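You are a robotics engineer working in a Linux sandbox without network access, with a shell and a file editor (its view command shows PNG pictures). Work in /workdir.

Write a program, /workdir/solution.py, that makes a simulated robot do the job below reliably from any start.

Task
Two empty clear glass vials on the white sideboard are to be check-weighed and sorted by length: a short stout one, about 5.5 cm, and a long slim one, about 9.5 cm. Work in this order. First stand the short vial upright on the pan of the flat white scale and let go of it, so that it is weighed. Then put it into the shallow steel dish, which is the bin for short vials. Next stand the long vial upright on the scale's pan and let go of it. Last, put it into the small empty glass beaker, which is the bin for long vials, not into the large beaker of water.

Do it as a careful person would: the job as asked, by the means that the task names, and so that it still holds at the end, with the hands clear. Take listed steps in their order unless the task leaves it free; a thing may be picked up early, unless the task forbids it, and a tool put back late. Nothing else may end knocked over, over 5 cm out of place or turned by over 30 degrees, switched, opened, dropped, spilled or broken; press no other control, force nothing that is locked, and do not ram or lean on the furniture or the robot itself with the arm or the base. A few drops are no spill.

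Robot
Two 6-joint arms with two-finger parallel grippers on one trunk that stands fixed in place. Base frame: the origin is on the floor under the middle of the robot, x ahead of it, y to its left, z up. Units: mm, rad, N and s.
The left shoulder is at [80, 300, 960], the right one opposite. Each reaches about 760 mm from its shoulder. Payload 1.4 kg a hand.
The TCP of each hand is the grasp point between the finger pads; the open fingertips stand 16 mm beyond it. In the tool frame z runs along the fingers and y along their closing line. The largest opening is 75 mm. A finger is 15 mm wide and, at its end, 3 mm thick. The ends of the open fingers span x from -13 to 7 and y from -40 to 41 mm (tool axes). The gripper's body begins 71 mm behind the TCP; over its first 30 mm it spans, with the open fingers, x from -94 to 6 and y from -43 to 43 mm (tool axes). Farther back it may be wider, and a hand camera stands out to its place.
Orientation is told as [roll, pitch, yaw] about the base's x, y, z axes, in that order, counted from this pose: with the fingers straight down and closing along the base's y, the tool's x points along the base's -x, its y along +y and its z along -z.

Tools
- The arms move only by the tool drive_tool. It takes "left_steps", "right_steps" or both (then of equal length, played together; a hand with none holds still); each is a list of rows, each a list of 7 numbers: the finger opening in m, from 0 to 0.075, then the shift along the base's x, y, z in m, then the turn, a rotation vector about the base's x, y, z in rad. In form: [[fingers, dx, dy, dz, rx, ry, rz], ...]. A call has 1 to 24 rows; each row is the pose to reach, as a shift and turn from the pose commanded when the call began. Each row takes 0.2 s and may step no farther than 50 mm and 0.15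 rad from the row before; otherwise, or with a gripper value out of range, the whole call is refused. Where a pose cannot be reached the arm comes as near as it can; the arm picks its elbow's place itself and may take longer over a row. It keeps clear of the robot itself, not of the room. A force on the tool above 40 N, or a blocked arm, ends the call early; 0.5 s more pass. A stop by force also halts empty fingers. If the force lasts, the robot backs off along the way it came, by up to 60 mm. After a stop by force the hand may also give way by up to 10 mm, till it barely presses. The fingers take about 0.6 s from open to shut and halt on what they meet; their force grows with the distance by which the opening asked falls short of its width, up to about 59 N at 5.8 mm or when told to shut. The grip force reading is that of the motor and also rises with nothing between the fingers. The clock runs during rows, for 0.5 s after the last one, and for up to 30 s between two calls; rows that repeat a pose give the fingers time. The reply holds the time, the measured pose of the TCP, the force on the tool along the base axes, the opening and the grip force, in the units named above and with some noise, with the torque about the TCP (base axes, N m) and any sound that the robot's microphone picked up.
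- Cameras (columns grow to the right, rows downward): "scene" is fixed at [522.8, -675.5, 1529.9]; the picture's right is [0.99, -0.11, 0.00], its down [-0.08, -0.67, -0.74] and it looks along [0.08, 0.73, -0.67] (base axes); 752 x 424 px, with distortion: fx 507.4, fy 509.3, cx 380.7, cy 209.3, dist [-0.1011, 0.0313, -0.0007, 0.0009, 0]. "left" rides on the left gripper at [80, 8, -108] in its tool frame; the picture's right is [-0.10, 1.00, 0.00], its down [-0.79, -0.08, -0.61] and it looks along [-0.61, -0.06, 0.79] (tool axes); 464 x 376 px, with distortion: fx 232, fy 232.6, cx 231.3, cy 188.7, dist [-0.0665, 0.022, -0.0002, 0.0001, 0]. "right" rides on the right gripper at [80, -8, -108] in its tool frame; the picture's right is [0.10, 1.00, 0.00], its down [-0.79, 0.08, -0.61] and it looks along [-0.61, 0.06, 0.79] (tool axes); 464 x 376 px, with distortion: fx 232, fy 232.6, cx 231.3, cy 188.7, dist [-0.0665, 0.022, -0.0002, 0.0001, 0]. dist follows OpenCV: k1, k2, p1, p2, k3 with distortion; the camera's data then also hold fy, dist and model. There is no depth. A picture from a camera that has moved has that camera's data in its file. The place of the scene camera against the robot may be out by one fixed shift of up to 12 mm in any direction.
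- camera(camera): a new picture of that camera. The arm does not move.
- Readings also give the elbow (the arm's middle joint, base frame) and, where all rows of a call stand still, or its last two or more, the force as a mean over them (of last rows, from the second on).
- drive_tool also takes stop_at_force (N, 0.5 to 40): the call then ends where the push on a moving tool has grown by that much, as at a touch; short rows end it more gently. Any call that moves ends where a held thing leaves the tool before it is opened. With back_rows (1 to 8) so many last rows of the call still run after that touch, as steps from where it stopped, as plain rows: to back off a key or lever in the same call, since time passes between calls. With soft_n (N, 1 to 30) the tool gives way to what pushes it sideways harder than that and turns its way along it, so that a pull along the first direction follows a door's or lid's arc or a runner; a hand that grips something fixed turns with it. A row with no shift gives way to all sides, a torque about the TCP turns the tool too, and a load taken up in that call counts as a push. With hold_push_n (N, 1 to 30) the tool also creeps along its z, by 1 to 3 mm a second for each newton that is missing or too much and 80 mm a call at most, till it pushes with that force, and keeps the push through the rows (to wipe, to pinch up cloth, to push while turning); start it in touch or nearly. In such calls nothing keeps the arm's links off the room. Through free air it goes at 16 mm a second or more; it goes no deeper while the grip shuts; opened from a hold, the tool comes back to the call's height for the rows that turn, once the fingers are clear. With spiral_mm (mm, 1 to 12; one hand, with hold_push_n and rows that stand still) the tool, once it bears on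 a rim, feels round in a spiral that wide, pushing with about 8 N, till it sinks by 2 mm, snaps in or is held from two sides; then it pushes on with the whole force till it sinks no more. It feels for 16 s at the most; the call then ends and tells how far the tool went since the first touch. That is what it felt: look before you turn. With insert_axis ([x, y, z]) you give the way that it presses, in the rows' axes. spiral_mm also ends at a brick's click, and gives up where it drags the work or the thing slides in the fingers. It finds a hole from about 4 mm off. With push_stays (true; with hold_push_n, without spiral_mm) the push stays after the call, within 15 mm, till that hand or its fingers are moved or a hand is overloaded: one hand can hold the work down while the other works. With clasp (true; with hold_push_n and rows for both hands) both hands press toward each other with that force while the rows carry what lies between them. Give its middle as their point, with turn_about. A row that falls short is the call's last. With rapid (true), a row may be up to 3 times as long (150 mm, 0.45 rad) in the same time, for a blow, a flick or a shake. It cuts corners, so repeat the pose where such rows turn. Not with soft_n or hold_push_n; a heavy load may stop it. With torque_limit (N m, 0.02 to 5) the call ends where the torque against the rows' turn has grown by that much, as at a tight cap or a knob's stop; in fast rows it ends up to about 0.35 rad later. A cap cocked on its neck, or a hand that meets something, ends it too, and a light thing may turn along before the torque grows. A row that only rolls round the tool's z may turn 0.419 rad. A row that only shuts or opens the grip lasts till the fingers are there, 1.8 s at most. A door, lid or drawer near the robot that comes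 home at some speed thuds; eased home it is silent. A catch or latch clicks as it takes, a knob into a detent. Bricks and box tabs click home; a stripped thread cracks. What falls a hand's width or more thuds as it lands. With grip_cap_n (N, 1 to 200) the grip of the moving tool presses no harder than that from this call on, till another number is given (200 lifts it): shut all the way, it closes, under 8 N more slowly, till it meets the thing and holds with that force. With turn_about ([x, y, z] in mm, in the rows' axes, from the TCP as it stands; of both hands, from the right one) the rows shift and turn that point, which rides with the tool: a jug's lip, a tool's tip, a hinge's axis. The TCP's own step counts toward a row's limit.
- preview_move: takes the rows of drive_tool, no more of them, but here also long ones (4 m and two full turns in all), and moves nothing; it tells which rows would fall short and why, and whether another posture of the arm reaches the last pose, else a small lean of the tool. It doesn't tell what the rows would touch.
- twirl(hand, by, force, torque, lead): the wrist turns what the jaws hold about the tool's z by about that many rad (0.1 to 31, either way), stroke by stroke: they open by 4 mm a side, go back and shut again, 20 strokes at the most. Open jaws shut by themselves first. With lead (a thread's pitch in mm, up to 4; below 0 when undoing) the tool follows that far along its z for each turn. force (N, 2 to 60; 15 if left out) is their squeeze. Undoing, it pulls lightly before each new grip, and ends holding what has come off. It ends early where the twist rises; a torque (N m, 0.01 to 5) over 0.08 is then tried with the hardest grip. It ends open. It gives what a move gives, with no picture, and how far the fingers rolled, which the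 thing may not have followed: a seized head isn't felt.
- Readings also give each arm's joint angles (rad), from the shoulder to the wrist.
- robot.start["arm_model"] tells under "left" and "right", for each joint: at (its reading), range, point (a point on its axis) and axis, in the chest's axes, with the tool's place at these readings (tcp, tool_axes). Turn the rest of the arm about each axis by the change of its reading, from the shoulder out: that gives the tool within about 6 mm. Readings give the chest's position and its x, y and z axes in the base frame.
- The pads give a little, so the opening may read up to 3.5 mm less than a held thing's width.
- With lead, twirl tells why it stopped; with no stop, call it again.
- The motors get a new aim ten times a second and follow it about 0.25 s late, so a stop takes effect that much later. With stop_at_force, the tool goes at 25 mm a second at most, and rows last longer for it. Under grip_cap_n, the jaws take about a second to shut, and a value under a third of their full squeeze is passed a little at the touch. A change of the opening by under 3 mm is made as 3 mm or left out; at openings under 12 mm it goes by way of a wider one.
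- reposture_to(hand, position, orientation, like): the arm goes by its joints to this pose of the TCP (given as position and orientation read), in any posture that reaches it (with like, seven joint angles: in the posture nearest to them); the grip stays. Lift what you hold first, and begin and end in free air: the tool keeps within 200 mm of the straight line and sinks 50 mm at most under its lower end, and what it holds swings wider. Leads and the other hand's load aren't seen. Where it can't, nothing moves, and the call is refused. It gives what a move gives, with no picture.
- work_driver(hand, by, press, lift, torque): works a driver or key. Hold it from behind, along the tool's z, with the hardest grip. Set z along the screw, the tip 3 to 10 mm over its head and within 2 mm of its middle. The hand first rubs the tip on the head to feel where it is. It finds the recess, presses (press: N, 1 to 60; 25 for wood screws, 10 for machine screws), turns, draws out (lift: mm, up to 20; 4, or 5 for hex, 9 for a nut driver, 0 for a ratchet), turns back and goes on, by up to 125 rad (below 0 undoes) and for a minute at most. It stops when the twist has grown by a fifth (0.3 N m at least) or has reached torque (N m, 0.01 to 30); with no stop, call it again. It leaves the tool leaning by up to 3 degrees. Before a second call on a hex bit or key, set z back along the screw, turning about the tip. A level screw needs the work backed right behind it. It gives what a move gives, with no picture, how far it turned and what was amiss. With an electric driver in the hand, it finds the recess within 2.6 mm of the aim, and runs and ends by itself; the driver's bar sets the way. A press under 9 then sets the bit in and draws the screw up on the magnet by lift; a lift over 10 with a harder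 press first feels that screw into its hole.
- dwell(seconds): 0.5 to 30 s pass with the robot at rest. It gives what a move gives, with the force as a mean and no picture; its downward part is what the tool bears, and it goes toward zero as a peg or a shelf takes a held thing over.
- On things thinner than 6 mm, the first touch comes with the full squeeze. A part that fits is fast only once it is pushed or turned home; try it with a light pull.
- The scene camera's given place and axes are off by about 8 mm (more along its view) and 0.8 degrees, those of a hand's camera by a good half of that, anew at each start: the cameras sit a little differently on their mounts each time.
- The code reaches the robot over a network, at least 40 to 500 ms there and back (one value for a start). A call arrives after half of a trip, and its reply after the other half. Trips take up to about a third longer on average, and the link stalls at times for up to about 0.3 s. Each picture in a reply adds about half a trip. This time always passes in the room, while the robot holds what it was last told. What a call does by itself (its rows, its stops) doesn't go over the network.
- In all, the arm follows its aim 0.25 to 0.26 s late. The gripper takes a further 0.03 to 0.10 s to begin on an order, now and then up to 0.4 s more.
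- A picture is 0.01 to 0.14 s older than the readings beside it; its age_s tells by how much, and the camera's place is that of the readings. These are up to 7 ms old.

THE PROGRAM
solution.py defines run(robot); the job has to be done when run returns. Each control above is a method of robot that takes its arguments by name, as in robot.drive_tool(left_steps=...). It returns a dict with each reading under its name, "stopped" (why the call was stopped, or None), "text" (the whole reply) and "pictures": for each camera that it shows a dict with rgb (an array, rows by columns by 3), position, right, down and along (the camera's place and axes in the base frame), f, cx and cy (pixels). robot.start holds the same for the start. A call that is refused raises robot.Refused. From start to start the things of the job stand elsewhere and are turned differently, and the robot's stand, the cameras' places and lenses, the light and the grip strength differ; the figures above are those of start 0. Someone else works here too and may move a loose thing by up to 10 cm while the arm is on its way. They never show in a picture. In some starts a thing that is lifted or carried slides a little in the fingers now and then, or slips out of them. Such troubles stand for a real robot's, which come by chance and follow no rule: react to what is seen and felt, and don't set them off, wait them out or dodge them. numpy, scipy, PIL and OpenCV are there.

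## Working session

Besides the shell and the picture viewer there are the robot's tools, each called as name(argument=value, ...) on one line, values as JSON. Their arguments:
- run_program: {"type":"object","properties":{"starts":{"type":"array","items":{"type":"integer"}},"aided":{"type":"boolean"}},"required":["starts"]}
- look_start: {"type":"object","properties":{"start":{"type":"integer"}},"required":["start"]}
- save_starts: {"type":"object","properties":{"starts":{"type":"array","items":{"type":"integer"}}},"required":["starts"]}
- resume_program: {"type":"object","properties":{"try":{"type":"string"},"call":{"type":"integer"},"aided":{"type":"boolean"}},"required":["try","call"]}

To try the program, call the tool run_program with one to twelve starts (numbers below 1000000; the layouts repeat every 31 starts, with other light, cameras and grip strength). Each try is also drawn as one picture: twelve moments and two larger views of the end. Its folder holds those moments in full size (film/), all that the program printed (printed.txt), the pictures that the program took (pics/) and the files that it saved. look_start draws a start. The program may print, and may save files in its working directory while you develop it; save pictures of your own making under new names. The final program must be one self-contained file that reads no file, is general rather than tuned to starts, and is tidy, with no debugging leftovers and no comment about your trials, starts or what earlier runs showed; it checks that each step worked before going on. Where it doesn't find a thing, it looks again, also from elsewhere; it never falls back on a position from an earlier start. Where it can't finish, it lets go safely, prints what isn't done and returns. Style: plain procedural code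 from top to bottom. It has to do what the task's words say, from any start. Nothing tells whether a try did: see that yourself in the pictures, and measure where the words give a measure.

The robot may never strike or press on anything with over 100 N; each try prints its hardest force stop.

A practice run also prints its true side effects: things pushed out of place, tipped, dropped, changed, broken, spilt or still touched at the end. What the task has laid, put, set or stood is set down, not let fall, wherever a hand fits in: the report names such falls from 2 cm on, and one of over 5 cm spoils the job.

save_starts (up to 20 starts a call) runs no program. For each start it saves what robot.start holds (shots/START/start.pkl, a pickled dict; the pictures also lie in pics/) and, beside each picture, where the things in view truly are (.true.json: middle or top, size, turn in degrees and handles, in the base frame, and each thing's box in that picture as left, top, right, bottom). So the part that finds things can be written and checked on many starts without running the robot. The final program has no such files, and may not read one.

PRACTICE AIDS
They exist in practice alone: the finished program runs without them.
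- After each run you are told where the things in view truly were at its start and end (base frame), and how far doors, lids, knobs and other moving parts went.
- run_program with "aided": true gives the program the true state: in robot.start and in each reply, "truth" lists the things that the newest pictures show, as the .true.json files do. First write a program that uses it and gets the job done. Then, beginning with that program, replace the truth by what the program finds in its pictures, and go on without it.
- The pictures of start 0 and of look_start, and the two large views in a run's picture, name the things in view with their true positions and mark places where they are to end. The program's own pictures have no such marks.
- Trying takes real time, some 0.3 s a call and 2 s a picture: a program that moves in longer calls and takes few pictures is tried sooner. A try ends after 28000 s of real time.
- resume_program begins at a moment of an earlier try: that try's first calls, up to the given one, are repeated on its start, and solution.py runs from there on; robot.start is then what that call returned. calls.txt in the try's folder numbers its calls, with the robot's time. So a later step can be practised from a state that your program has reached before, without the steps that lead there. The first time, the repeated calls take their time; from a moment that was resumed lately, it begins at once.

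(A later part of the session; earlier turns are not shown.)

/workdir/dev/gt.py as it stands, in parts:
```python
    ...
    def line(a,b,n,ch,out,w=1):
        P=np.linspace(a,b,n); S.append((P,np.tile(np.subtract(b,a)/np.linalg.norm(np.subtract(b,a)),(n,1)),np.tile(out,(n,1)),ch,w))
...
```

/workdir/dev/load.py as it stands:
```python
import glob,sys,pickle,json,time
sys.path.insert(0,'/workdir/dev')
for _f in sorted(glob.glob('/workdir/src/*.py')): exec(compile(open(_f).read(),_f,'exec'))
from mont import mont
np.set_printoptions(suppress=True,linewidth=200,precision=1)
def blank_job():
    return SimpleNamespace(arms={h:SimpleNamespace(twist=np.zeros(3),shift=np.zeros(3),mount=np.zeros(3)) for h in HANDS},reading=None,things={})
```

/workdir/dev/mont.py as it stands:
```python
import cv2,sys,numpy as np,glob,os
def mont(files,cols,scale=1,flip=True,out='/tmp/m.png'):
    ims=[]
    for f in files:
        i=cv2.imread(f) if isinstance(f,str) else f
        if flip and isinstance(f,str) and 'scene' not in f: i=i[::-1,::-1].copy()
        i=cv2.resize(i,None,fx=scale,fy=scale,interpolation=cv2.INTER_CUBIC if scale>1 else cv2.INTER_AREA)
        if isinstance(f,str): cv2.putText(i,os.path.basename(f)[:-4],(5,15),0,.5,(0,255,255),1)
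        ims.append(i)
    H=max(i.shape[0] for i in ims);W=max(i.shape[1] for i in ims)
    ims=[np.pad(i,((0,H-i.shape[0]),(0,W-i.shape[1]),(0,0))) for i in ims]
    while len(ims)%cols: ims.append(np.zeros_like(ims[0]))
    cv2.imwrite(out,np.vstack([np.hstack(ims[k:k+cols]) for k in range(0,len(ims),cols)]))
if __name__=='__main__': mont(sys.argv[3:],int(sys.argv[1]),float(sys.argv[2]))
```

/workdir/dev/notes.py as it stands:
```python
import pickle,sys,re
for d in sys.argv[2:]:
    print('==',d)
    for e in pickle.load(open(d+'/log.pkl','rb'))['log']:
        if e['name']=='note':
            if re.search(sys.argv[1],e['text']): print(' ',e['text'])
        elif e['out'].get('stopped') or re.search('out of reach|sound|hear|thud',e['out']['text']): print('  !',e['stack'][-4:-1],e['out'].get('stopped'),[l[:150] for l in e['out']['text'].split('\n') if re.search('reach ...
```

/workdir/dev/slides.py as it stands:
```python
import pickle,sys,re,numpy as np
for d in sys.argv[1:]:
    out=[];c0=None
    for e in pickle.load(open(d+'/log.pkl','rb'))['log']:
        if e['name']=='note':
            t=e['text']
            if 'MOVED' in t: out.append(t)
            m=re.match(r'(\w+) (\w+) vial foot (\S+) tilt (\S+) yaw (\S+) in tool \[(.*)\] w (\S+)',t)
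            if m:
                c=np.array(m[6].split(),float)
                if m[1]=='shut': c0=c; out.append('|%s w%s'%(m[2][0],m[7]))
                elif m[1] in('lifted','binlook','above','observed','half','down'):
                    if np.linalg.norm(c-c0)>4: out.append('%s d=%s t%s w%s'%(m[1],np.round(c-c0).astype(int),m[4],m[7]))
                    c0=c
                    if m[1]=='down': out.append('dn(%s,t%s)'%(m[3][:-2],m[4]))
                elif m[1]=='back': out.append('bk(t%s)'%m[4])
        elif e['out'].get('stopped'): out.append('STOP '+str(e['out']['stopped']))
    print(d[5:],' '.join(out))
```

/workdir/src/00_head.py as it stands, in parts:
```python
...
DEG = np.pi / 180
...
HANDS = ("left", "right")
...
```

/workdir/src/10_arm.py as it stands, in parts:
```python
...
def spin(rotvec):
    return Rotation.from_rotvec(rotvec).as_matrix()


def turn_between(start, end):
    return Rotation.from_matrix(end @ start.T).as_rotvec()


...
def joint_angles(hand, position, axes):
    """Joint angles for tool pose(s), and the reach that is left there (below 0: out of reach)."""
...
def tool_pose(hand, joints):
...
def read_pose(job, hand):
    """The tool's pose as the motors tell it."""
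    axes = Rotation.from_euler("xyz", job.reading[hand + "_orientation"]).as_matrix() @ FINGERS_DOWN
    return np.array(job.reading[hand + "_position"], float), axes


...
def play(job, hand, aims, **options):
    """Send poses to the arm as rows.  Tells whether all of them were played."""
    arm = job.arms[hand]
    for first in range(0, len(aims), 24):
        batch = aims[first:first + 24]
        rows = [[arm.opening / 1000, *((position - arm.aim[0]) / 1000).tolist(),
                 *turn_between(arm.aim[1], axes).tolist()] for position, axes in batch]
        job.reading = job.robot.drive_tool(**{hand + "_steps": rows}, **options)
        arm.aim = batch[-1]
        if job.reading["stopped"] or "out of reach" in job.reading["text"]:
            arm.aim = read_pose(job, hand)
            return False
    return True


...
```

```bash
cd /workdir; python3 dev/trace.py runs/007_start19 11 19 s 1;  python3 dev/trace.py runs/007_start19 32 47 s 1; echo;  python3 dev/trace.py runs/007_start26 44 60 s; echo;  python3 dev/trace.py runs/007_start8 58 74 s,d; python3 - <<'E'
import pickle
for d in ('19','9'):
  for e in pickle.load(open('/workdir/runs/007_start%s/log.pkl'%d,'rb'))['log']:
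    if e['name']!='note' and e['out'].get('stopped'): print(e['out']['text'][-420:]); print(e['kw'].keys(), [k for k in e['out'] if 'left' not in k and 'right' not in k])
E
```

```text
11 travel r n16 t18 [477  52 928] pit30 yaw36 w74.6 s[512, 72, 827] t0 
12 cam right
13 travel r n4 t20 [468  36 854] pit43 yaw37 w74.6 s[512, 72, 827] t0 
14 cam right
15 transfer r n5 t21 [511  72 838] pit44 yaw37 w74.6 s[512, 72, 827] t0 
      first err 1.4 then 1.4
16 cam right
      open short vial foot 800.0 tilt 0 yaw -78.0 in tool [ 6.7 -0.4  6.5] w 74.6
17 transfer r n3 t25 [512  72 838] pit44 yaw37 w20.5 s[505, 71, 828] t0 stopped in row 2 (right hand): the held thing left
18 cam right
      shut short vial foot 800.0 tilt 0 yaw -50.0 in tool [11.2  3.2  1. ] w 20.5
19 transfer r n3 t26 [510  69 854] pit43 yaw37 w20.5 s[502, 68, 842] t1 
32 transfer r n5 t41 [578 -92 870] pit43 yaw20 w51.5 s[625, -69, 845] t0 
33 cam right
      back short vial foot 818.0 tilt 0 yaw -65.0 in tool [-19.2   2.9  53.7] w 51.5
34 travel r n12 t45 [ 393 -361 1021] pit21 yaw-14 w51.5 s[625, -69, 845] t0 
35 travel l n6 t47 [549 -34 965] pit43 yaw-34 w75.0 s[625, -69, 845] t0 
36 cam left
37 travel l n5 t48 [578 -45 879] pit57 yaw-35 w75.0 s[625, -69, 845] t0 
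38 cam left
39 transfer l n6 t50 [623 -74 856] pit56 yaw-35 w75.0 s[625, -69, 845] t0 
40 settle l n2 t51 [623 -74 853] pit56 yaw-35 w75.0 s[625, -69, 845] t0 
41 settle l n2 t52 [626 -74 852] pit56 yaw-35 w75.0 s[625, -69, 845] t0 
42 settle l n2 t53 [622 -72 842] pit55 yaw-35 w75.0 s[625, -69, 845] t0 
43 settle l n2 t54 [624 -73 853] pit55 yaw-35 w75.0 s[625, -69, 845] t0 
      first err 5.2 then 2.0
44 cam left
      open short vial foot 818.0 tilt 0 yaw -65.0 in tool [ 7.9 -0.   6.2] w 75.0
45 transfer l n3 t58 [624 -73 853] pit55 yaw-35 w19.4 s[610, -64, 846] t0 stopped in row 1 (left hand): the held thing left 
46 cam left
      shut short vial foot 818.0 tilt 0 yaw -33.0 in tool [16.5 -3.9 -6.8] w 19.4
47 transfer l n3 t59 [620 -70 857] pit54 yaw-35 w19.4 s[606, -60, 848] t2 

44 cam left
45 transfer l n6 t69 [665 -55 868] pit60 yaw-31 w51.7 s[665, -45, 845] t0 
46 settle l n2 t70 [665 -55 867] pit59 yaw-31 w51.6 s[665, -45, 846] t0 
47 settle l n2 t71 [667 -55 866] pit60 yaw-31 w51.6 s[667, -45, 846] t3 
48 settle l n2 t72 [666 -54 867] pit60 yaw-31 w51.6 s[666, -45, 846] t2 
49 settle l n2 t74 [666 -54 867] pit60 yaw-31 w51.6 s[666, -45, 846] t2 
50 cam left
51 transfer l n3 t78 [666 -52 867] pit59 yaw-31 w8.6 s[655, -54, 846] t1 
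52 cam left
53 transfer l n3 t80 [657 -48 869] pit56 yaw-31 w8.6 s[645, -49, 847] t5 
54 cam left
55 transfer l n2 t82 [657 -48 870] pit56 yaw-31 w52.1 s[643, -48, 845] t0 
56 transfer l n4 t84 [615 -24 907] pit58 yaw-31 w52.1 s[643, -48, 845] t0 
57 cam left
58 travel l n5 t87 [570   0 964] pit42 yaw-44 w52.1 s[643, -48, 845] t0 
59 cam left
60 travel l n5 t89 [607 -12 880] pit59 yaw-52 w52.1 s[643, -48, 845] t0 

58 lower l n2 t83 [637 180 834] pit54 yaw-14 w20.8 s[649, 180, 832] t1 d[637, 162, 811] t0 
59 lower l n2 t84 [637 180 834] pit54 yaw-14 w20.8 s[650, 180, 832] t1 d[637, 162, 811] t0 
60 lower l n2 t85 [639 180 833] pit55 yaw-14 w20.8 s[652, 179, 832] t0 d[637, 162, 811] t0 
61 lower l n2 t86 [639 180 833] pit55 yaw-14 w20.8 s[652, 179, 831] t0 d[637, 162, 811] t0 
62 cam left
63 transfer l n2 t88 [639 180 833] pit55 yaw-14 w30.7 s[652, 178, 831] t0 d[637, 160, 811] t0 
64 transfer l n1 t89 [640 180 833] pit55 yaw-14 w51.8 s[652, 178, 831] t0 d[637, 160, 811] t0 
65 transfer l n6 t91 [581 193 846] pit54 yaw-14 w51.8 s[643, 178, 831] t0 d[624, 161, 811] t0 
66 cam left
67 travel l n9 t94 [ 394  379 1018] pit27 yaw9 w51.8 s[642, 179, 831] t0 d[621, 163, 811] t0 
68 travel r n6 t96 [ 456 -258  942] pit34 yaw3 w75.0 s[642, 179, 831] t0 d[621, 163, 811] t0 
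69 cam right
70 travel r n4 t98 [ 440 -267  881] pit48 yaw4 w75.0 s[642, 179, 831] t0 d[621, 163, 811] t0 
71 cam right
72 transfer r n6 t100 [ 496 -262  858] pit48 yaw4 w75.0 s[642, 179, 831] t0 d[621, 163, 811] t0 
73 settle r n2 t102 [ 498 -262  860] pit48 yaw3 w75.0 s[642, 179, 831] t0 d[621, 163, 811] t0 
74 settle r n2 t103 [ 496 -262  862] pit48 yaw4 w75.0 s[642, 179, 831] t0 d[621, 163, 811] t0 
]
right_grip_width: 20.5
right_finger_force: 23.1
right_joint angles: [0.674, 0.843, 0.0, 1.349, 0.187, 1.532, 0.063]
right_elbow: [230.0, -165.0, 1136.1]
right joints allow a turn about the tool's z of: [1.92, -2.094]
chest position: [0.1, 0.1, 960.1]
chest axes: [[1.0, 0.0, 0.0], [0.0, 1.0, 0.0], [0.0, 0.0, 1.0]]
stopped in row 2 (right hand): the held thing left the tool; the commanded pose is now the measured one
dict_keys(['right_steps', 'grip_cap_n']) ['stopped', 'text', 'time_s', 'chest position', 'chest axes', 'truth', 'pictures']
1]
right_grip_width: 51.5
right_finger_force: 0.0
right_joint angles: [-0.202, 0.096, 0.0, 1.559, 1.121, 1.539, 0.051]
right_elbow: [104.0, -308.9, 1223.0]
left joints allow a turn about the tool's z of: [2.094, -2.094]
chest position: [0.1, 0.1, 960.1]
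chest axes: [[1.0, 0.0, 0.0], [0.0, 1.0, 0.0], [0.0, 0.0, 1.0]]
stopped in row 1 (left hand): the held thing left the tool; the commanded pose is now the measured one
dict_keys(['left_steps', 'grip_cap_n']) ['stopped', 'text', 'time_s', 'chest position', 'chest axes', 'truth', 'pictures']

right_grip_width: 0.0
right_finger_force: 42.1
right_joint angles: [0.346, 0.728, 0.0, 1.283, 0.098, 1.539, -0.019]
right_elbow: [243.9, -234.0, 1157.0]
right joints allow a turn about the tool's z of: [2.094, -1.92]
chest position: [0.1, -0.1, 960.1]
chest axes: [[1.0, 0.0, 0.0], [0.0, 1.0, 0.0], [0.0, 0.0, 1.0]]
stopped in row 4 (right hand): the held thing left the tool; the commanded pose is now the measured one
dict_keys(['right_steps']) ['stopped', 'text', 'time_s', 'chest position', 'chest axes', 'truth', 'pictures']
```

```bash
cd /workdir; cat > dev/grips.py <<'E'
import pickle,sys,numpy as np
from scipy.spatial.transform import Rotation
N={'s':'short glass vial','l':'slim glass vial'}
rows=[]
for d in sys.argv[1:]:
    L=[e for e in pickle.load(open(d+'/log.pkl','rb'))['log'] if e['name']!='note']
    for k,e in enumerate(L):
        if 'grip_cap_n' in e['kw']:
            h=[x for x in('left','right') if x+'_steps' in e['kw']][0]; o=e['out']
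            R=Rotation.from_euler('xyz',o[h+'_orientation']).as_matrix()@np.diag([-1,1,-1])@Rotation.from_rotvec(e['job']['arms'][h].twist).as_matrix()
            yaw=np.arctan2(R[1,1],R[0,1])-np.pi/2; p=np.array(o[h+'_position'])+e['job']['arms'][h].shift
            t0={t['name']:t for t in L[k-1]['out']['truth']}; t1={t['name']:t for t in L[k+1]['out']['truth']}
            n=min([n for n in N if N[n] in t0],key=lambda n:np.linalg.norm(t0[N[n]]['centre']-p)); a=t0[N[n]]; b=t1[N[n]]
            F=np.array([[np.cos(yaw),np.sin(yaw)],[-np.sin(yaw),np.cos(yaw)]])
            rel=lambda t:(t['yaw']-np.degrees(yaw)+45)%90-45
            rows.append((n,abs(rel(a)),'%s %s pit%2.0f h%2.0f rel %3.0f->%3.0f off%s moved%s w%.1f f%.0f'%(d.split('start')[1],n,np.degrees(np.arccos(-R[2,2])),p[2]-a['foot_top_z'][0],rel(a),rel(b),np.round(F@(a['centre']-p)[:2]).astype(int),np.round(F@(np.array(b['centre'])-a['centre'])[:2]).astype(int),o[h+'_grip_width'],o[h+'_finger_force'])))
R=[r[2].ljust(66) for r in sorted(rows)]
n=(len(R)+1)//2
for a,b in zip(R[:n],R[n:]+['']): print(a,b)
E
python3 dev/grips.py runs/007_*; ls runs/007_start26/pics | sed -n 25,45p | tr '\n' ' '
```

```text
18 l pit66 h72 rel   0->  0 off[0 2] moved[0 3] w17.4 f22          7 s pit50 h34 rel   2->  1 off[0 0] moved[ 0 -1] w20.7 f24        
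30 l pit54 h73 rel  -0-> -0 off[0 1] moved[0 2] w17.4 f22          1 s pit58 h38 rel  -6->  0 off[1 0] moved[0 0] w20.7 f25          
8 l pit46 h63 rel  -0->  1 off[0 0] moved[0 6] w17.4 f22           10 s pit50 h28 rel  -6-> -1 off[0 0] moved[-1  4] w20.8 f22       
4 l pit51 h69 rel  -0-> -0 off[-4  1] moved[0 1] w17.3 f20         9 s pit57 h33 rel  11-> -1 off[1 0] moved[-1 -2] w20.9 f21        
8 l pit54 h71 rel   0->  1 off[0 0] moved[-1  3] w17.1 f21         11 s pit54 h37 rel  13-> -0 off[0 0] moved[-1 -2] w20.8 f23       
4 l pit50 h73 rel  -1->  0 off[ 0 -1] moved[1 5] w17.3 f21         4 s pit50 h31 rel  15->  1 off[0 0] moved[0 6] w20.8 f21          
1 l pit62 h73 rel   1-> -1 off[ 1 -1] moved[0 4] w17.4 f24         8 s pit51 h34 rel  15->  0 off[-3  1] moved[ 2 24] w20.8 f23      
11 l pit66 h70 rel  -1-> -0 off[1 0] moved[0 2] w17.3 f22          18 s pit50 h40 rel  20->  1 off[-1  0] moved[-4  5] w20.8 f23     
19 l pit62 h74 rel   1->  0 off[-1  0] moved[0 3] w17.4 f22        6 s pit57 h27 rel -21-> -2 off[1 1] moved[-4 -1] w20.6 f23        
10 l pit50 h71 rel  -2-> -1 off[1 1] moved[0 3] w17.2 f22          30 s pit46 h37 rel -22-> -2 off[-2  0] moved[-2  7] w20.8 f21     
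11 l pit50 h64 rel  -2->  0 off[-2  0] moved[0 3] w17.0 f21        26 s pit63 h45 rel  25-> 43 off[-1 -1] moved[ -5 -13] w8.6 f33    
9 l pit66 h73 rel  -2-> -0 off[-1  1] moved[1 3] w17.4 f21         26 s pit63 h40 rel -26-> -2 off[-2 -1] moved[-3 -9] w20.5 f25     
9 l pit50 h63 rel  -8-> -2 off[ 0 -1] moved[0 1] w17.4 f22         4 s pit62 h38 rel -26->  2 off[-1  0] moved[ 7 -8] w20.2 f26      
18 l pit54 h64 rel  11->  0 off[-1  0] moved[-1  1] w17.3 f23      19 s pit46 h37 rel -28->  0 off[-1  0] moved[-6  4] w20.5 f23     
30 l pit46 h61 rel -14->  0 off[0 0] moved[-3  3] w17.4 f21        6 s pit58 h40 rel -31->-31 off[0 0] moved[0 0] w27.9 f25          
10 l pit46 h64 rel  18-> -2 off[-1  1] moved[-2  1] w17.2 f23      19 s pit54 h37 rel -32->  0 off[0 0] moved[-15  -4] w19.4 f22     
19 l pit50 h61 rel  20->  2 off[1 0] moved[-3  1] w17.3 f22        26 s pit54 h35 rel  33-> 32 off[0 1] moved[ 0 -2] w27.6 f26       
26 l pit54 h74 rel -30->-28 off[0 1] moved[0 3] w22.8 f26          10 s pit54 h35 rel -35->-34 off[-1  0] moved[ 1 -3] w28.6 f22     
26 l pit54 h62 rel -30->-30 off[0 1] moved[0 1] w22.9 f26          30 s pit62 h40 rel -38->-38 off[-1 -1] moved[ 1 -4] w28.5 f22     
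1 l pit62 h63 rel -34->  1 off[0 0] moved[-6  5] w17.1 f23         9 s pit50 h35 rel  38-> 37 off[-1  1] moved[1 6] w28.7 f22        
6 l pit62 h73 rel -40->-39 off[1 0] moved[1 2] w24.1 f25           18 s pit62 h40 rel -38->-37 off[ 0 -1] moved[0 2] w28.3 f22       
7 l pit66 h72 rel  41-> 40 off[1 1] moved[0 3] w23.1 f22           8 s pit50 h38 rel -38->-38 off[-1  1] moved[0 0] w28.5 f21        
7 l pit41 h60 rel  41-> 41 off[1 0] moved[0 0] w24.0 f22           1 s pit58 h28 rel -39->-38 off[0 0] moved[0 3] w28.6 f24          
6 l pit62 h63 rel -43->-43 off[0 1] moved[0 0] w24.1 f21           11 s pit49 h27 rel -40->-40 off[1 0] moved[ 1 -1] w28.9 f22       
7 s pit50 h31 rel   1->  1 off[-2  0] moved[1 2] w20.7 f22         
030_right.json 030_right.png 032_left.json 032_left.png 043_right.json 043_right.png 048_right.json 048_right.png 052_left.json 052_left.png 054_left.json 054_left.png 061_left.json 061_left.png 064_left.json 064_left.png 067_left.json 067_left.png 070_left.json 070_left.png 073_left.json 
```

```bash
cd /workdir; python3 dev/notes.py '^cal|^mount' runs/007_* | grep -v '!' | tr -s ' ' | paste - - - - | sed 's/== runs.007_//; s/\t/ /g' 
```

```text
start1  mount [-0.1 -2.4 2.2] rough [ 2.4 -1.2 2.4] 526.0  mount [-1.7 1. -2.6] rough [ 1.2 0. -1.2] 519.0  cal 0.4 [3.1 0.7 0. ] [ 1.2 -0.1 1.4] [0.8 2.7 2.2] [ 0.7 0.3 -1. ] [-0.8 -2.7 3.9]
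start10  mount [ 0.4 -3.9 0.6] rough [ 1.2 -3.6 0. ] 477.0  mount [-3.2 -2. -3.7] rough [ 1.2 -1.2 -1.2] 470.0  cal -0.8 [1.3 0. 0. ] [ 2.3 -2.6 1.1] [0. 1.4 2.4] [ 1.1 -1. -1.3] [-0. -1.4 3.5]
start11  mount [-5. -1.4 3.2] rough [-2.4 -1.2 0. ] 470.0  mount [ 4.3 -2.4 -4. ] rough [0. 1.2 2.4] 477.0  cal -0.4 [2.2 2. 0. ] [-1.4 -0.5 0.5] [-0.1 4.7 6.1] [-0.9 2.6 1.2] [ 0.1 -4.7 2.9]
start18  mount [-5.8 1. -4.3] rough [-1.2 1.2 0. ] 526.0  mount [-0.2 -2.9 4.1] rough [ 3.6 -3.6 4.8] 526.0  cal -0.5 [ 2.1 -3.8 0. ] [-0.7 2.6 -0.2] [-0.1 1.4 4.3] [ 2.8 -2.8 4. ] [ 0.1 -1.4 2.4]
start19  mount [ 3.7 -0.9 2.5] rough [-2.4 0. 0. ] 477.0  mount [-5.5 3.4 5. ] rough [ 1.2 -3.6 -4.8] 477.0  cal -0.7 [ 1.3 -2.6 0. ] [-2.6 1.5 0.7] [0.2 1.8 5.9] [ 1.3 -2.4 -4.3] [-0.2 -1.8 2.7]
start26  mount [-1.8 -4.6 -0.4] rough [-2.4 -3.6 0. ] 519.0  mount [ 0.4 -0.2 -4.3] rough [ 4.8 1.2 -2.4] 526.0  cal -0.9 [ 1. -2.9 0. ] [-1.6 -3.5 0.7] [0.2 4.8 0.2] [ 4.7 2.7 -2.6] [-0.2 -4.8 4.6]
start30  mount [-8.1 2.7 11.2] rough [ 1.2 -4.8 1.2] 470.0  mount [-1.1 1.4 6. ] rough [-1.2 -3.6 2.4] 477.0  cal 0.1 [1.1 3.3 0. ] [ 0.2 -4.2 1.8] [ 0.7 -1. -0.3] [-2.2 -3.2 1. ] [-0.7 1. -1.1]
start4  mount [-5.1 1.2 6.2] rough [ 2.4 -6. -3.6] 477.0  mount [ 1.7 -3.6 -5.8] rough [ 0. -3.6 0. ] 477.0  cal 0.7 [1.8 0.4 0. ] [ 1.9 -5.1 -3.9] [ 0.2 -0.4 -1.9] [ 0.3 -2.9 0.4] [-0.2 0.4 0.4]
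start6  mount [-0.2 1.5 -5.2] rough [ 0. -1.2 1.2] 519.0  mount [ 1.1 3. -5.2] rough [ 0. -3.6 3.6] 526.0  cal 0.6 [ 3.1 -2.3 0. ] [-0.1 -0.5 0.6] [-0.4 2.1 4.6] [-0.7 -2.5 3.2] [ 0.4 -2.1 2.7]
start7  mount [-2.2 -6.2 -2.8] rough [-1.2 -2.4 2.4] 477.0  mount [ 3.5 0.3 -2.7] rough [1.2 3.6 1.2] 470.0  cal 0.2 [2.9 3.4 0. ] [-1.9 -0.9 3.2] [0.4 2.5 3.4] [1. 4.4 0.5] [-0.4 -2.5 5.2]
start8  mount [ 7.3 1.9 -3.6] rough [1.2 2.4 0. ] 477.0  mount [ 2.4 -4.9 -0.1] rough [ 0. 1.2 -1.2] 470.0  cal -0.2 [ 3.2 12.2 0. ] [-0.3 4.1 -0.7] [ 0.2 -6.2 5.4] [ 0.3 2. -1.2] [-0.2 6.2 5.9]
start9  mount [-1.9 -4.3 8.9] rough [-1.2 0. -2.4] 477.0  mount [-5.9 -1.1 2.2] rough [ 0. -3.6 0. ] 470.0  cal 0.2 [ 2.2 -3. 0. ] [-0.8 1.4 -1.6] [0.5 1.8 3.6] [-0.2 -3.5 -0.4] [-0.5 -1.8 0.3]
```

```bash
cd /workdir; python3 dev/mont.py 3 0.9 runs/007_start26/pics/052_left.png runs/007_start26/pics/054_left.png runs/007_start26/pics/061_left.png  runs/007_start8/pics/00[0-9]_left.png; ls runs/007_start8/pics/*left.png | head -8
```

```text
runs/007_start8/pics/000_left.png
runs/007_start8/pics/003_left.png
runs/007_start8/pics/006_left.png
runs/007_start8/pics/030_left.png
runs/007_start8/pics/048_left.png
runs/007_start8/pics/050_left.png
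runs/007_start8/pics/057_left.png
runs/007_start8/pics/060_left.png
```

View /tmp/m.png

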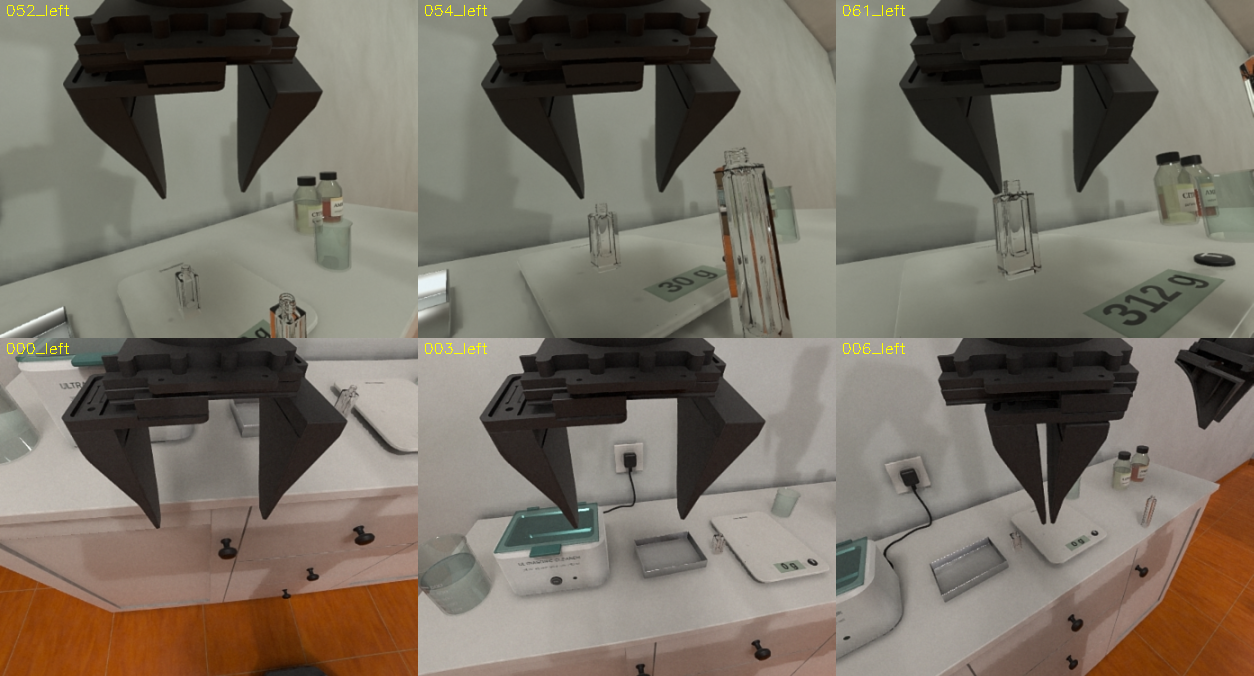

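```bash
cd /workdir; ls runs/007_start11/pics/1[12]*.png runs/007_start11/pics/13*.png runs/007_start6/pics/1[12]*.png | tr '\n' ' '; python3 dev/mont.py 3 0.9 runs/007_start11/pics/119_left.png runs/007_start11/pics/121_right.png runs/007_start11/pics/127_right.png runs/007_start6/pics/113_left.png runs/007_start6/pics/115_right.png runs/007_start6/pics/121_right.png
```

```text
runs/007_start11/pics/110_right.png runs/007_start11/pics/115_right.png runs/007_start11/pics/119_right.png runs/007_start11/pics/121_right.png runs/007_start11/pics/128_right.png runs/007_start11/pics/130_right.png runs/007_start11/pics/133_right.png runs/007_start11/pics/135_right.png runs/007_start6/pics/112_right.png runs/007_start6/pics/115_right.png runs/007_start6/pics/118_right.png runs/007_start6/pics/120_right.png runs/007_start6/pics/122_right.png runs/007_start6/pics/125_right.png runs/007_start6/pics/127_right.png [ WARN:0@0.006] global loadsave.cpp:275 findDecoder imread_('runs/007_start11/pics/119_left.png'): can't open/read file: check file path/integrity
Traceback (most recent call last):
  File "/workdir/dev/mont.py", line 14, in <module>
    if __name__=='__main__': mont(sys.argv[3:],int(sys.argv[1]),float(sys.argv[2]))
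                             ~~~~^^^^^^^^^^^^^^^^^^^^^^^^^^^^^^^^^^^^^^^^^^^^^^^^^^
  File "/workdir/dev/mont.py", line 6, in mont
    if flip and isinstance(f,str) and 'scene' not in f: i=i[::-1,::-1].copy()
                                                          ~^^^^^^^^^^^
TypeError: 'NoneType' object is not subscriptable
```

View /tmp/m.png

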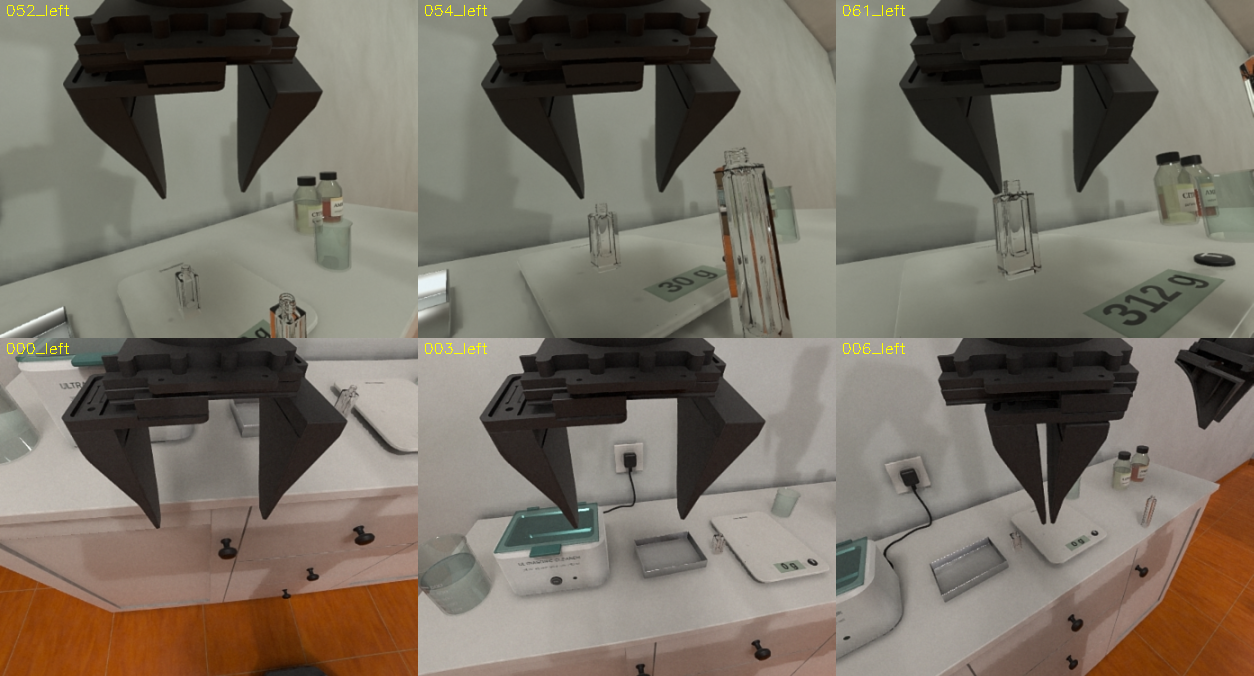

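```bash
cd /workdir; cat > dev/show.py <<'E'
# usage: show.py COLS SCALE rundir:k ...   (k = call index as in trace.py)
import pickle,sys,cv2
sys.path.insert(0,'/workdir/dev')
from mont import mont
ims=[];C={}
for a in sys.argv[3:]:
    d,ks=a.split(':')
    if d not in C: C={d:[e for e in pickle.load(open('/workdir/runs/'+d+'/log.pkl','rb'))['log'] if e['name']!='note']}
    for k in ks.split(','):
        e=C[d][int(k)-1]; c=e['kw']['camera']; i=e['out']['pictures'][c]['rgb'][...,::-1]
        i=(i[::-1,::-1] if c!='scene' else i).copy(); cv2.putText(i,d.split('start')[1]+':'+k+c[0],(5,15),0,.5,(0,255,255),1); ims.append(i)
mont(ims,int(sys.argv[1]),float(sys.argv[2]))
E
python3 dev/show.py 3 0.9 007_start11:119,121,127 007_start6:113,115,121
```

```text
(no output)
```

View /tmp/m.png

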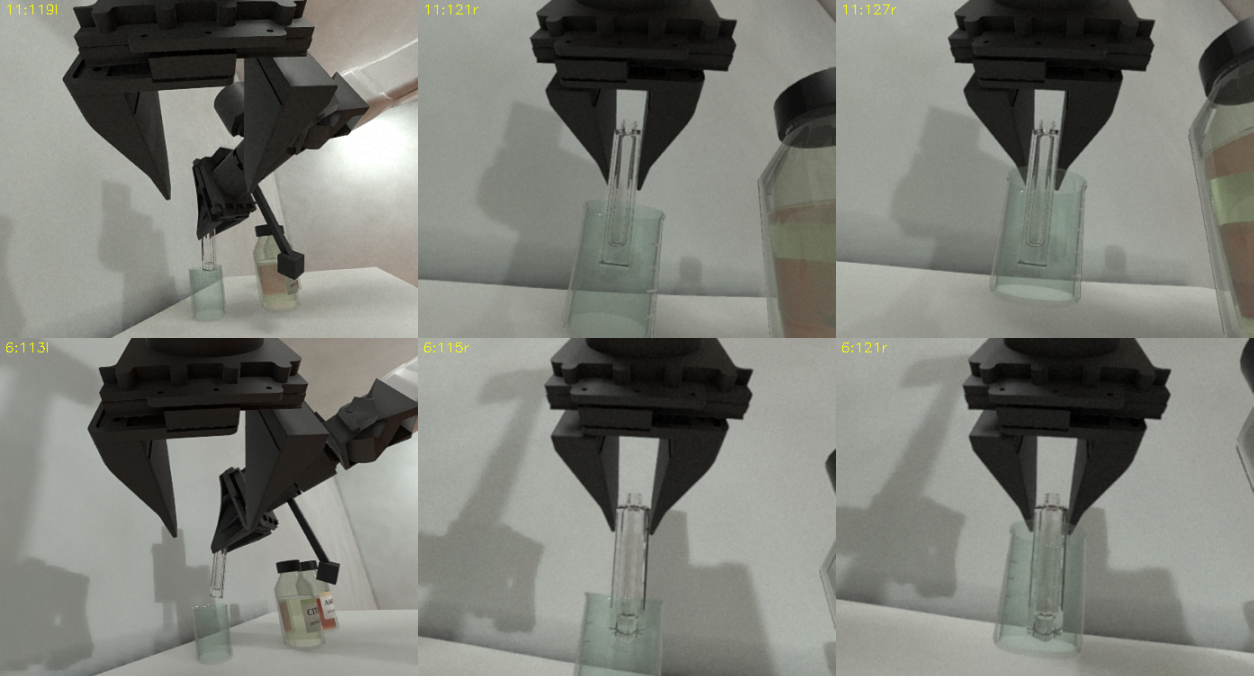

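```bash
cd /workdir
cat > dev/lag.py <<'E'
exec(open('/workdir/dev/load.py').read())
rows=[]
for d in sorted(glob.glob('/workdir/runs/007_*')):
    P=pickle.load(open(d+'/log.pkl','rb')); prev=P['start']; pa={}
    for e in P['log']:
        if e['name']!='drive_tool': continue
        h=[x for x in HANDS if x+'_steps' in e['kw']][0]; o=e['out']; a0=e['job']['arms'][h].aim
        st=np.array(e['kw'][h+'_steps']); A=np.array([joint_angles(h,a0[0]+1000*r[1:4],spin(r[4:])@a0[1])[0] for r in st])
        q=lambda o:joint_angles(h,*read_pose(SimpleNamespace(reading=o),h))[0]
        A=np.vstack([joint_angles(h,*a0)[0],A])
        rows.append(dict(run=d.split('start')[1],h=h,A=A,q0=q(prev),q1=q(o),J=np.array(o[h+'_joint angles']),fn=e['stack'][-3].split(':')[0] if len(e['stack'])>2 else '',st=o['stopped'],w=o[h+'_grip_width']))
        prev=o
pickle.dump(rows,open('/tmp/lag.pkl','wb'))
# scatter of final error vs motion
W=400;im=np.full((2*W,3*W,3),255,np.uint8)
for j in range(6):
    ox,oy=j%3*W,j//3*W
    cv2.line(im,(ox,oy+200),(ox+W,oy+200),(200,200,200));cv2.line(im,(ox+200,oy),(ox+200,oy+W),(200,200,200))
    for v in(-1,-.5,.5,1): cv2.line(im,(ox,int(oy+200-v*130)),(ox+W,int(oy+200-v*130)),(230,230,230))
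    for r in rows:
        if r['fn']=='lower': continue
        dq=(r['q1'][j]-r['q0'][j])/DEG; e=(r['A'][-1,j]-r['q1'][j])/DEG
        x=np.arcsinh(dq*3)*36
        cv2.circle(im,(int(ox+200+x),int(oy+200-np.clip(e,-1.5,1.5)*130)),1,(0,0,255) if r['h']=='right' else (255,0,0),-1)
    cv2.putText(im,'j%d'%j,(ox+5,oy+15),0,.5,(0,0,0))
cv2.imwrite('/tmp/m.png',im)
E
python3 dev/lag.py
```

```text
(no output)
```

View /tmp/m.png

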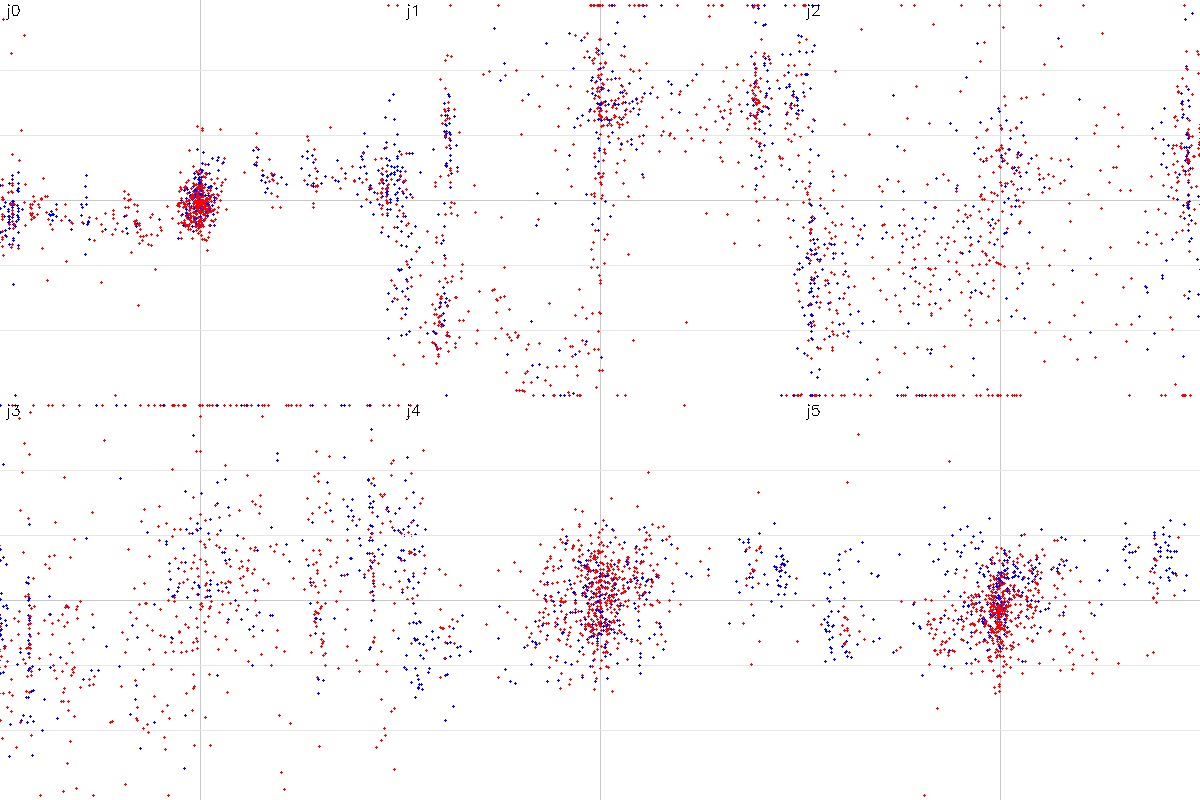

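```bash
cd /workdir; cat > /tmp/t.py <<'E'
exec(open('/workdir/dev/load.py').read())
np.set_printoptions(precision=2)
R=pickle.load(open('/tmp/lag.pkl','rb'))
def Jq(r):
    J=r['J']; return np.array([J[0]*(-1 if r['h']=='left' else 1),J[1],J[3],J[4],J[5]-np.pi/2,J[6]])
for h in HANDS:
    rr=[r for r in R if r['h']==h]
    Q=np.array([r['q1'] for r in rr]); J=np.array([r['J'] for r in rr])
    print(h,[ (int(np.argmax([abs(np.corrcoef(Q[:,j],J[:,k])[0,1]) if J[:,k].std()>0 else 0 for k in range(7)]))) for j in range(6)])
    for j,k in enumerate([0,1,3,4,5,6]):
        p=np.polyfit(J[:,k],Q[:,j],1); print(' ',j,p,np.std(Q[:,j]-np.polyval(p,J[:,k]))/DEG)
# at-rest repeatability
for r0,r1 in list(zip(R,R[1:]))[:400]:
    if r0['h']==r1['h'] and np.abs(r1['A']-r1['A'][0]).max()<1e-9 and r0['run']=='1': print((r1['J']-r0['J'])/DEG,(r1['q1']-r0['q1'])/DEG)
E
python3 /tmp/t.py
```

```text
left [0, 1, 3, 4, 5, 6]
  0 [-1.  0.] 0.03769885256157476
  1 [ 1. -0.] 0.07416536745403772
  2 [1.   0.01] 0.10456628998179779
  3 [ 1. -0.] 0.09947848291403937
  4 [ 1.   -1.57] 0.06110077739873627
  5 [-1. -0.] 0.04578317702993291
right [0, 1, 3, 4, 5, 6]
  0 [ 1. -0.] 0.038999378137968596
  1 [ 1. -0.] 0.08745544110510625
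  2 [1.   0.01] 0.14991356165344819
  3 [ 1. -0.] 0.11846887160673567
  4 [-1.    1.57] 0.06251990137245261
  5 [1. 0.] 0.044749851113590755
[0.   0.06 0.   0.   0.4  0.29 0.  ] [ 0.06  0.13 -0.12  0.6  -0.35  0.12]
[-0.11  0.17  0.    0.    0.   -0.11  0.11] [-0.07  0.25 -0.17  0.13  0.16  0.07]
[ 0.11 -0.06  0.    0.23 -0.29  0.    0.  ] [ 0.05 -0.02  0.19 -0.28 -0.06  0.  ]
[0.11 0.23 0.   0.   0.17 0.11 0.11] [-0.06  0.08  0.1   0.2   0.14 -0.16]
[ 0.    0.    0.   -0.11  0.46  0.    0.06] [ 0.03  0.11 -0.26  0.72 -0.04 -0.01]
[ 0.   -0.11  0.    0.   -0.17  0.11 -0.06] [-0.04 -0.1   0.11 -0.35  0.07  0.06]
[-0.11  0.17  0.   -0.52  0.69  0.    0.  ] [-0.12  0.1  -0.45  0.64  0.21 -0.07]
[ 0.    0.    0.    0.17 -0.34  0.    0.  ] [-0.03 -0.03  0.21 -0.3   0.02 -0.02]
[0. 0. 0. 0. 0. 0. 0.] [ 0.02 -0.01  0.04 -0.03 -0.12  0.06]
[ 0.    0.    0.   -0.11  0.17 -0.11 -0.06] [ 0.02  0.19 -0.43  0.48  0.12 -0.14]
[ 0.    0.    0.   -0.11  0.    0.11  0.  ] [ 0.07 -0.33  0.62 -0.47 -0.07 -0.  ]
[ 0.06  0.06  0.   -0.11 -0.23  0.    0.  ] [ 0.05  0.01 -0.01 -0.28 -0.11  0.01]
```

```bash
cd /workdir; python3 dev/notes.py 'first err|^err' runs/007_* | grep -v '!' | sed 's/first err//; s/ then /→/' | tr -s ' \n' ' ' | sed 's/== runs.007_/\n/g'; echo; cat > /tmp/t.py <<'E'
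exec(open('/workdir/dev/load.py').read())
np.set_printoptions(precision=2)
R=pickle.load(open('/tmp/lag.pkl','rb'))
# calls in which a joint moved clearly and monotonically at the end: lag by joint & direction & run
for j in range(4):
    print('joint',j)
    for s in (1,-1):
        out=[]
        for run in sorted({r['run'] for r in R}):
            v=[(r['A'][-1,j]-r['q1'][j])/DEG for r in R if r['run']==run and r['h']=='right' and len(r['A'])>3 and s*(r['A'][-1,j]-r['A'][-3,j])>0.5*DEG and s*(r['q1'][j]-r['q0'][j])>2*DEG and joint_angles('right',*tool_pose('right',r['q1']))[1]>12]
            out.append('%5.2f±%.2f'%(np.median(v),np.std(v)) if len(v)>1 else '     -    ')
        print(' ',s,' '.join(out))
v=np.array([(r['q1'][1]/DEG,(r['A'][-1,1]-r['q1'][1])/DEG,np.sign(r['A'][-1,1]-r['A'][-3,1])) for r in R if len(r['A'])>3 and abs(r['A'][-1,1]-r['A'][-3,1])>0.5*DEG and joint_angles(r['h'],*tool_pose(r['h'],r['q1']))[1]>6])
for lo in range(-10,90,15):
    print(lo,[ (len(x),np.round(np.median(x),2),np.round(np.std(x),2)) if len(x) else None for s in(1,-1) for x in [v[(v[:,0]>=lo)&(v[:,0]<lo+15)&(v[:,2]==s),1]]])
E
python3 /tmp/t.py | sed 's/np.float64//g'
```

```text
start1 3.5→1.1 2.2→1.1 1.3→1.3 1.8→1.8 err 1.0 
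start10 2.7→0.9 2.9→1.0 2.0→2.0 1.2→1.2 err 1.7 
start11 2.2→0.6 1.2→1.2 17.7→1.0 19.7→3.7 err 3.9 
start18 1.3→1.3 2.4→0.4 1.2→1.2 2.2→0.7 err 1.9 
start19 1.4→1.4 5.2→2.0 5.0→1.9 2.6→0.6 err 0.7 
start26 2.9→1.4 8.1→7.0 1.3→1.3 2.1→0.8 1.6→1.6 err 1.1 
start30 0.5→0.5 1.8→1.8 0.6→0.6 1.3→1.3 err 1.9 
start4 1.4→1.4 4.5→1.2 2.9→5.2 1.5→1.5 err 1.8 
start6 1.6→1.6 3.3→1.9 1.2→1.2 1.3→1.3 err 9.8 
start7 3.8→1.3 4.5→1.9 2.6→0.9 1.1→1.1 err 11.5 
start8 4.3→1.2 4.8→4.1 2.2→1.4 3.1→0.8 err 0.5 
start9 2.4→0.6 3.7→1.8 1.7→1.7 1.4→1.4 
joint 0
  1  0.13±0.19  0.07±0.13  0.07±0.18  0.16±0.06  0.24±0.16  0.02±0.15  0.12±0.06  0.16±0.17  0.10±0.09 -0.00±0.11  0.16±0.12  0.12±0.04
  -1 -0.03±0.14 -0.07±0.09  0.83±0.59 -0.03±0.10 -0.11±0.17 -0.24±0.30  0.02±0.14 -0.19±0.14 -0.10±0.12 -0.15±0.28 -0.09±0.10  0.02±0.18
joint 1
  1  0.88±0.37  0.85±0.30  4.17±2.18  0.75±0.21  0.66±0.38  0.77±0.38  0.60±0.17  0.83±0.31  0.65±0.22  0.90±0.57  0.86±0.24  0.87±0.22
  -1 -0.73±0.21 -0.82±0.34 -0.21±0.89 -0.85±0.31 -1.02±0.35 -1.00±0.31 -0.93±0.24 -0.74±0.17 -0.91±0.32 -0.89±0.26 -0.84±0.44 -0.90±0.21
joint 2
  1  0.34±0.58  0.30±0.29 -4.32±2.49  0.41±0.24 -0.06±0.36  0.37±0.57  0.50±0.33  0.33±0.37  0.51±0.77  0.22±0.24  0.19±0.26  0.37±0.28
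  -1 -0.49±0.71 -0.83±0.55 -5.51±4.96 -0.66±0.60 -0.81±0.85 -0.44±0.38 -0.33±0.35 -0.92±0.39 -0.25±0.38 -0.72±0.77 -0.60±0.51 -0.60±6.78
joint 3
  1  0.20±0.20  0.10±0.44  4.43±2.73  0.36±0.39  0.78±0.58  0.22±0.24  0.00±0.18  0.50±0.37  0.20±0.19  0.54±0.47  0.48±0.44  0.38±8.16
  -1 -0.31±0.40 -0.51±0.22  3.92±2.87 -0.25±0.29 -0.43±0.42 -0.54±0.42 -0.47±0.39 -0.49±0.44 -0.43±0.71 -0.31±0.42 -0.52±0.31 -0.41±0.38
-10 [(33, (0.53), (0.49)), (18, (-0.37), (0.62))]
5 [(85, (0.53), (0.56)), (25, (-0.66), (0.27))]
20 [(32, (0.64), (0.42)), (26, (-0.84), (0.17))]
35 [(96, (0.77), (0.97)), (53, (-1.02), (0.31))]
50 [(72, (0.86), (0.77)), (22, (-1.1), (0.57))]
65 [(22, (0.72), (1.43)), (5, (-1.28), (0.53))]
80 [None, None]
```

```bash
cd /workdir; cat > /tmp/t.py <<'E'
exec(open('/workdir/dev/load.py').read())
P=pickle.load(open('/workdir/runs/007_start11/log.pkl','rb'))
k=0
for e in P['log']:
    if e['name']=='note': continue
    k+=1
    if e['name']=='drive_tool' and 'right_steps' in e['kw'] and 30<k<100:
        a0=e['job']['arms']['right'].aim; r=np.array(e['kw']['right_steps'][-1]); a=(a0[0]+1000*r[1:4],spin(r[4:])@a0[1]); o=e['out']
        p=read_pose(SimpleNamespace(reading=o),'right')
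        last=o['text'].strip().split('\n')[-1]
        if np.linalg.norm(a[0]-p[0])>14 or not last.startswith('chest'): print(k,e['stack'][-3],p[0],'aim-p',a[0]-p[0],turn_between(p[1],a[1])/DEG,'reach %.0f'%joint_angles('right',*a)[1],'' if last.startswith('chest') else last)
E
python3 /tmp/t.py | head -20; cd runs; python3 - <<'E'
import pickle,glob,collections,re
C=collections.Counter()
for d in glob.glob('007_*'):
    for e in pickle.load(open(d+'/log.pkl','rb'))['log']:
        if e['name']=='drive_tool':
            t=e['out']['text']; t=t[t.index('chest axes'):].split('\n')[1:]
            for l in t: C[(d,re.sub(r'[\d.]+','N',l)[:230])]+=1
for k,v in C.items(): print(v,k)
E
```

```text
32 lower:617 [649.6 -11.3 843.5] aim-p [ -8.6  -5.1 -16.1] [-1.5  2.8  0.1] reach 40 
34 transfer:667 [649.4 -11.7 843. ] aim-p [ -8.4  -4.7 -15.6] [-1.4  2.8  0.1] reach 40 
35 transfer:668 [651.2 -11.2 845.1] aim-p [-10.2  -5.2 -17.7] [-1.6  3.3  0.3] reach 40 
36 transfer:669 [583.1 -34.3 845.7] aim-p [11.1  7.4 26.3] [ 0.8 -1.3 -0.5] reach 89 
38 travel:467 [ 382.6 -358.4 1003.9] aim-p [11.1  5.9 22.6] [-0. -1.  0.] reach 102 
64 travel:467 [ 440.5 -132.1  928.2] aim-p [13.7  7.  18.2] [ 0.2 -1.   0.2] reach 144 
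66 travel:467 [ 429.8 -146.3  869. ] aim-p [ 8.3  3.9 14.5] [ 0.1 -0.   0.1] reach 133 
68 transfer:635 [ 481.5 -124.8  848. ] aim-p [10.3  5.3 14.9] [0.2 0.3 0.2] reach 179 
69 settle:183 [ 484.2 -122.7  856. ] aim-p [13.3  6.9 26.2] [ 0.7 -1.4 -0.3] reach 186 
70 settle:183 [ 487.8 -122.6  861.5] aim-p [13.3  7.7 25.5] [ 0.7 -1.5 -0.1] reach 188 
71 settle:183 [ 487.1 -119.8  861.8] aim-p [13.9  7.9 23.1] [ 0.4 -1.3  0.1] reach 190 
72 settle:183 [ 489.9 -120.2  864. ] aim-p [12.8  6.1 18.9] [ 0.1 -0.9 -0.3] reach 191 
74 transfer:636 [ 491.3 -119.7  865.3] aim-p [11.4  5.6 17.6] [ 0.2 -0.6 -0.1] reach 191 
76 transfer:643 [ 485.5 -122.7  878.8] aim-p [10.8  6.1 24.3] [ 0.7 -0.8 -0.1] reach 191 
78 travel:467 [636.  -18.5 885.8] aim-p [ 9.4  7.  11. ] [ 0.1 -0.2  0.3] reach 31 
79 settle:183 [639.5 -16.7 894.5] aim-p [11.1  7.1 15.5] [ 0.2 -0.4  0.1] reach 24 
80 settle:183 [641.3 -15.8 897.2] aim-p [11.5  6.7 15.3] [ 0.2 -0.5 -0.1] reach 22 
81 settle:183 [643.3 -15.2 899.2] aim-p [11.   6.2 15. ] [ 0.2 -0.4 -0.2] reach 21 
82 settle:183 [643.1 -15.1 900.2] aim-p [11.7  6.3 15.1] [ 0.2 -0.4 -0.2] reach 20 
86 lower:613 [648.4 -12.7 890.4] aim-p [10.9  5.8 13.2] [ 0.3 -0.6 -0.3] reach 22 
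1 ('007_start9', 'stopped in row N (right hand): the held thing left the tool; the commanded pose is now the measured one')
1 ('007_start19', 'stopped in row N (right hand): the held thing left the tool; the commanded pose is now the measured one')
1 ('007_start19', 'stopped in row N (left hand): the held thing left the tool; the commanded pose is now the measured one')
```

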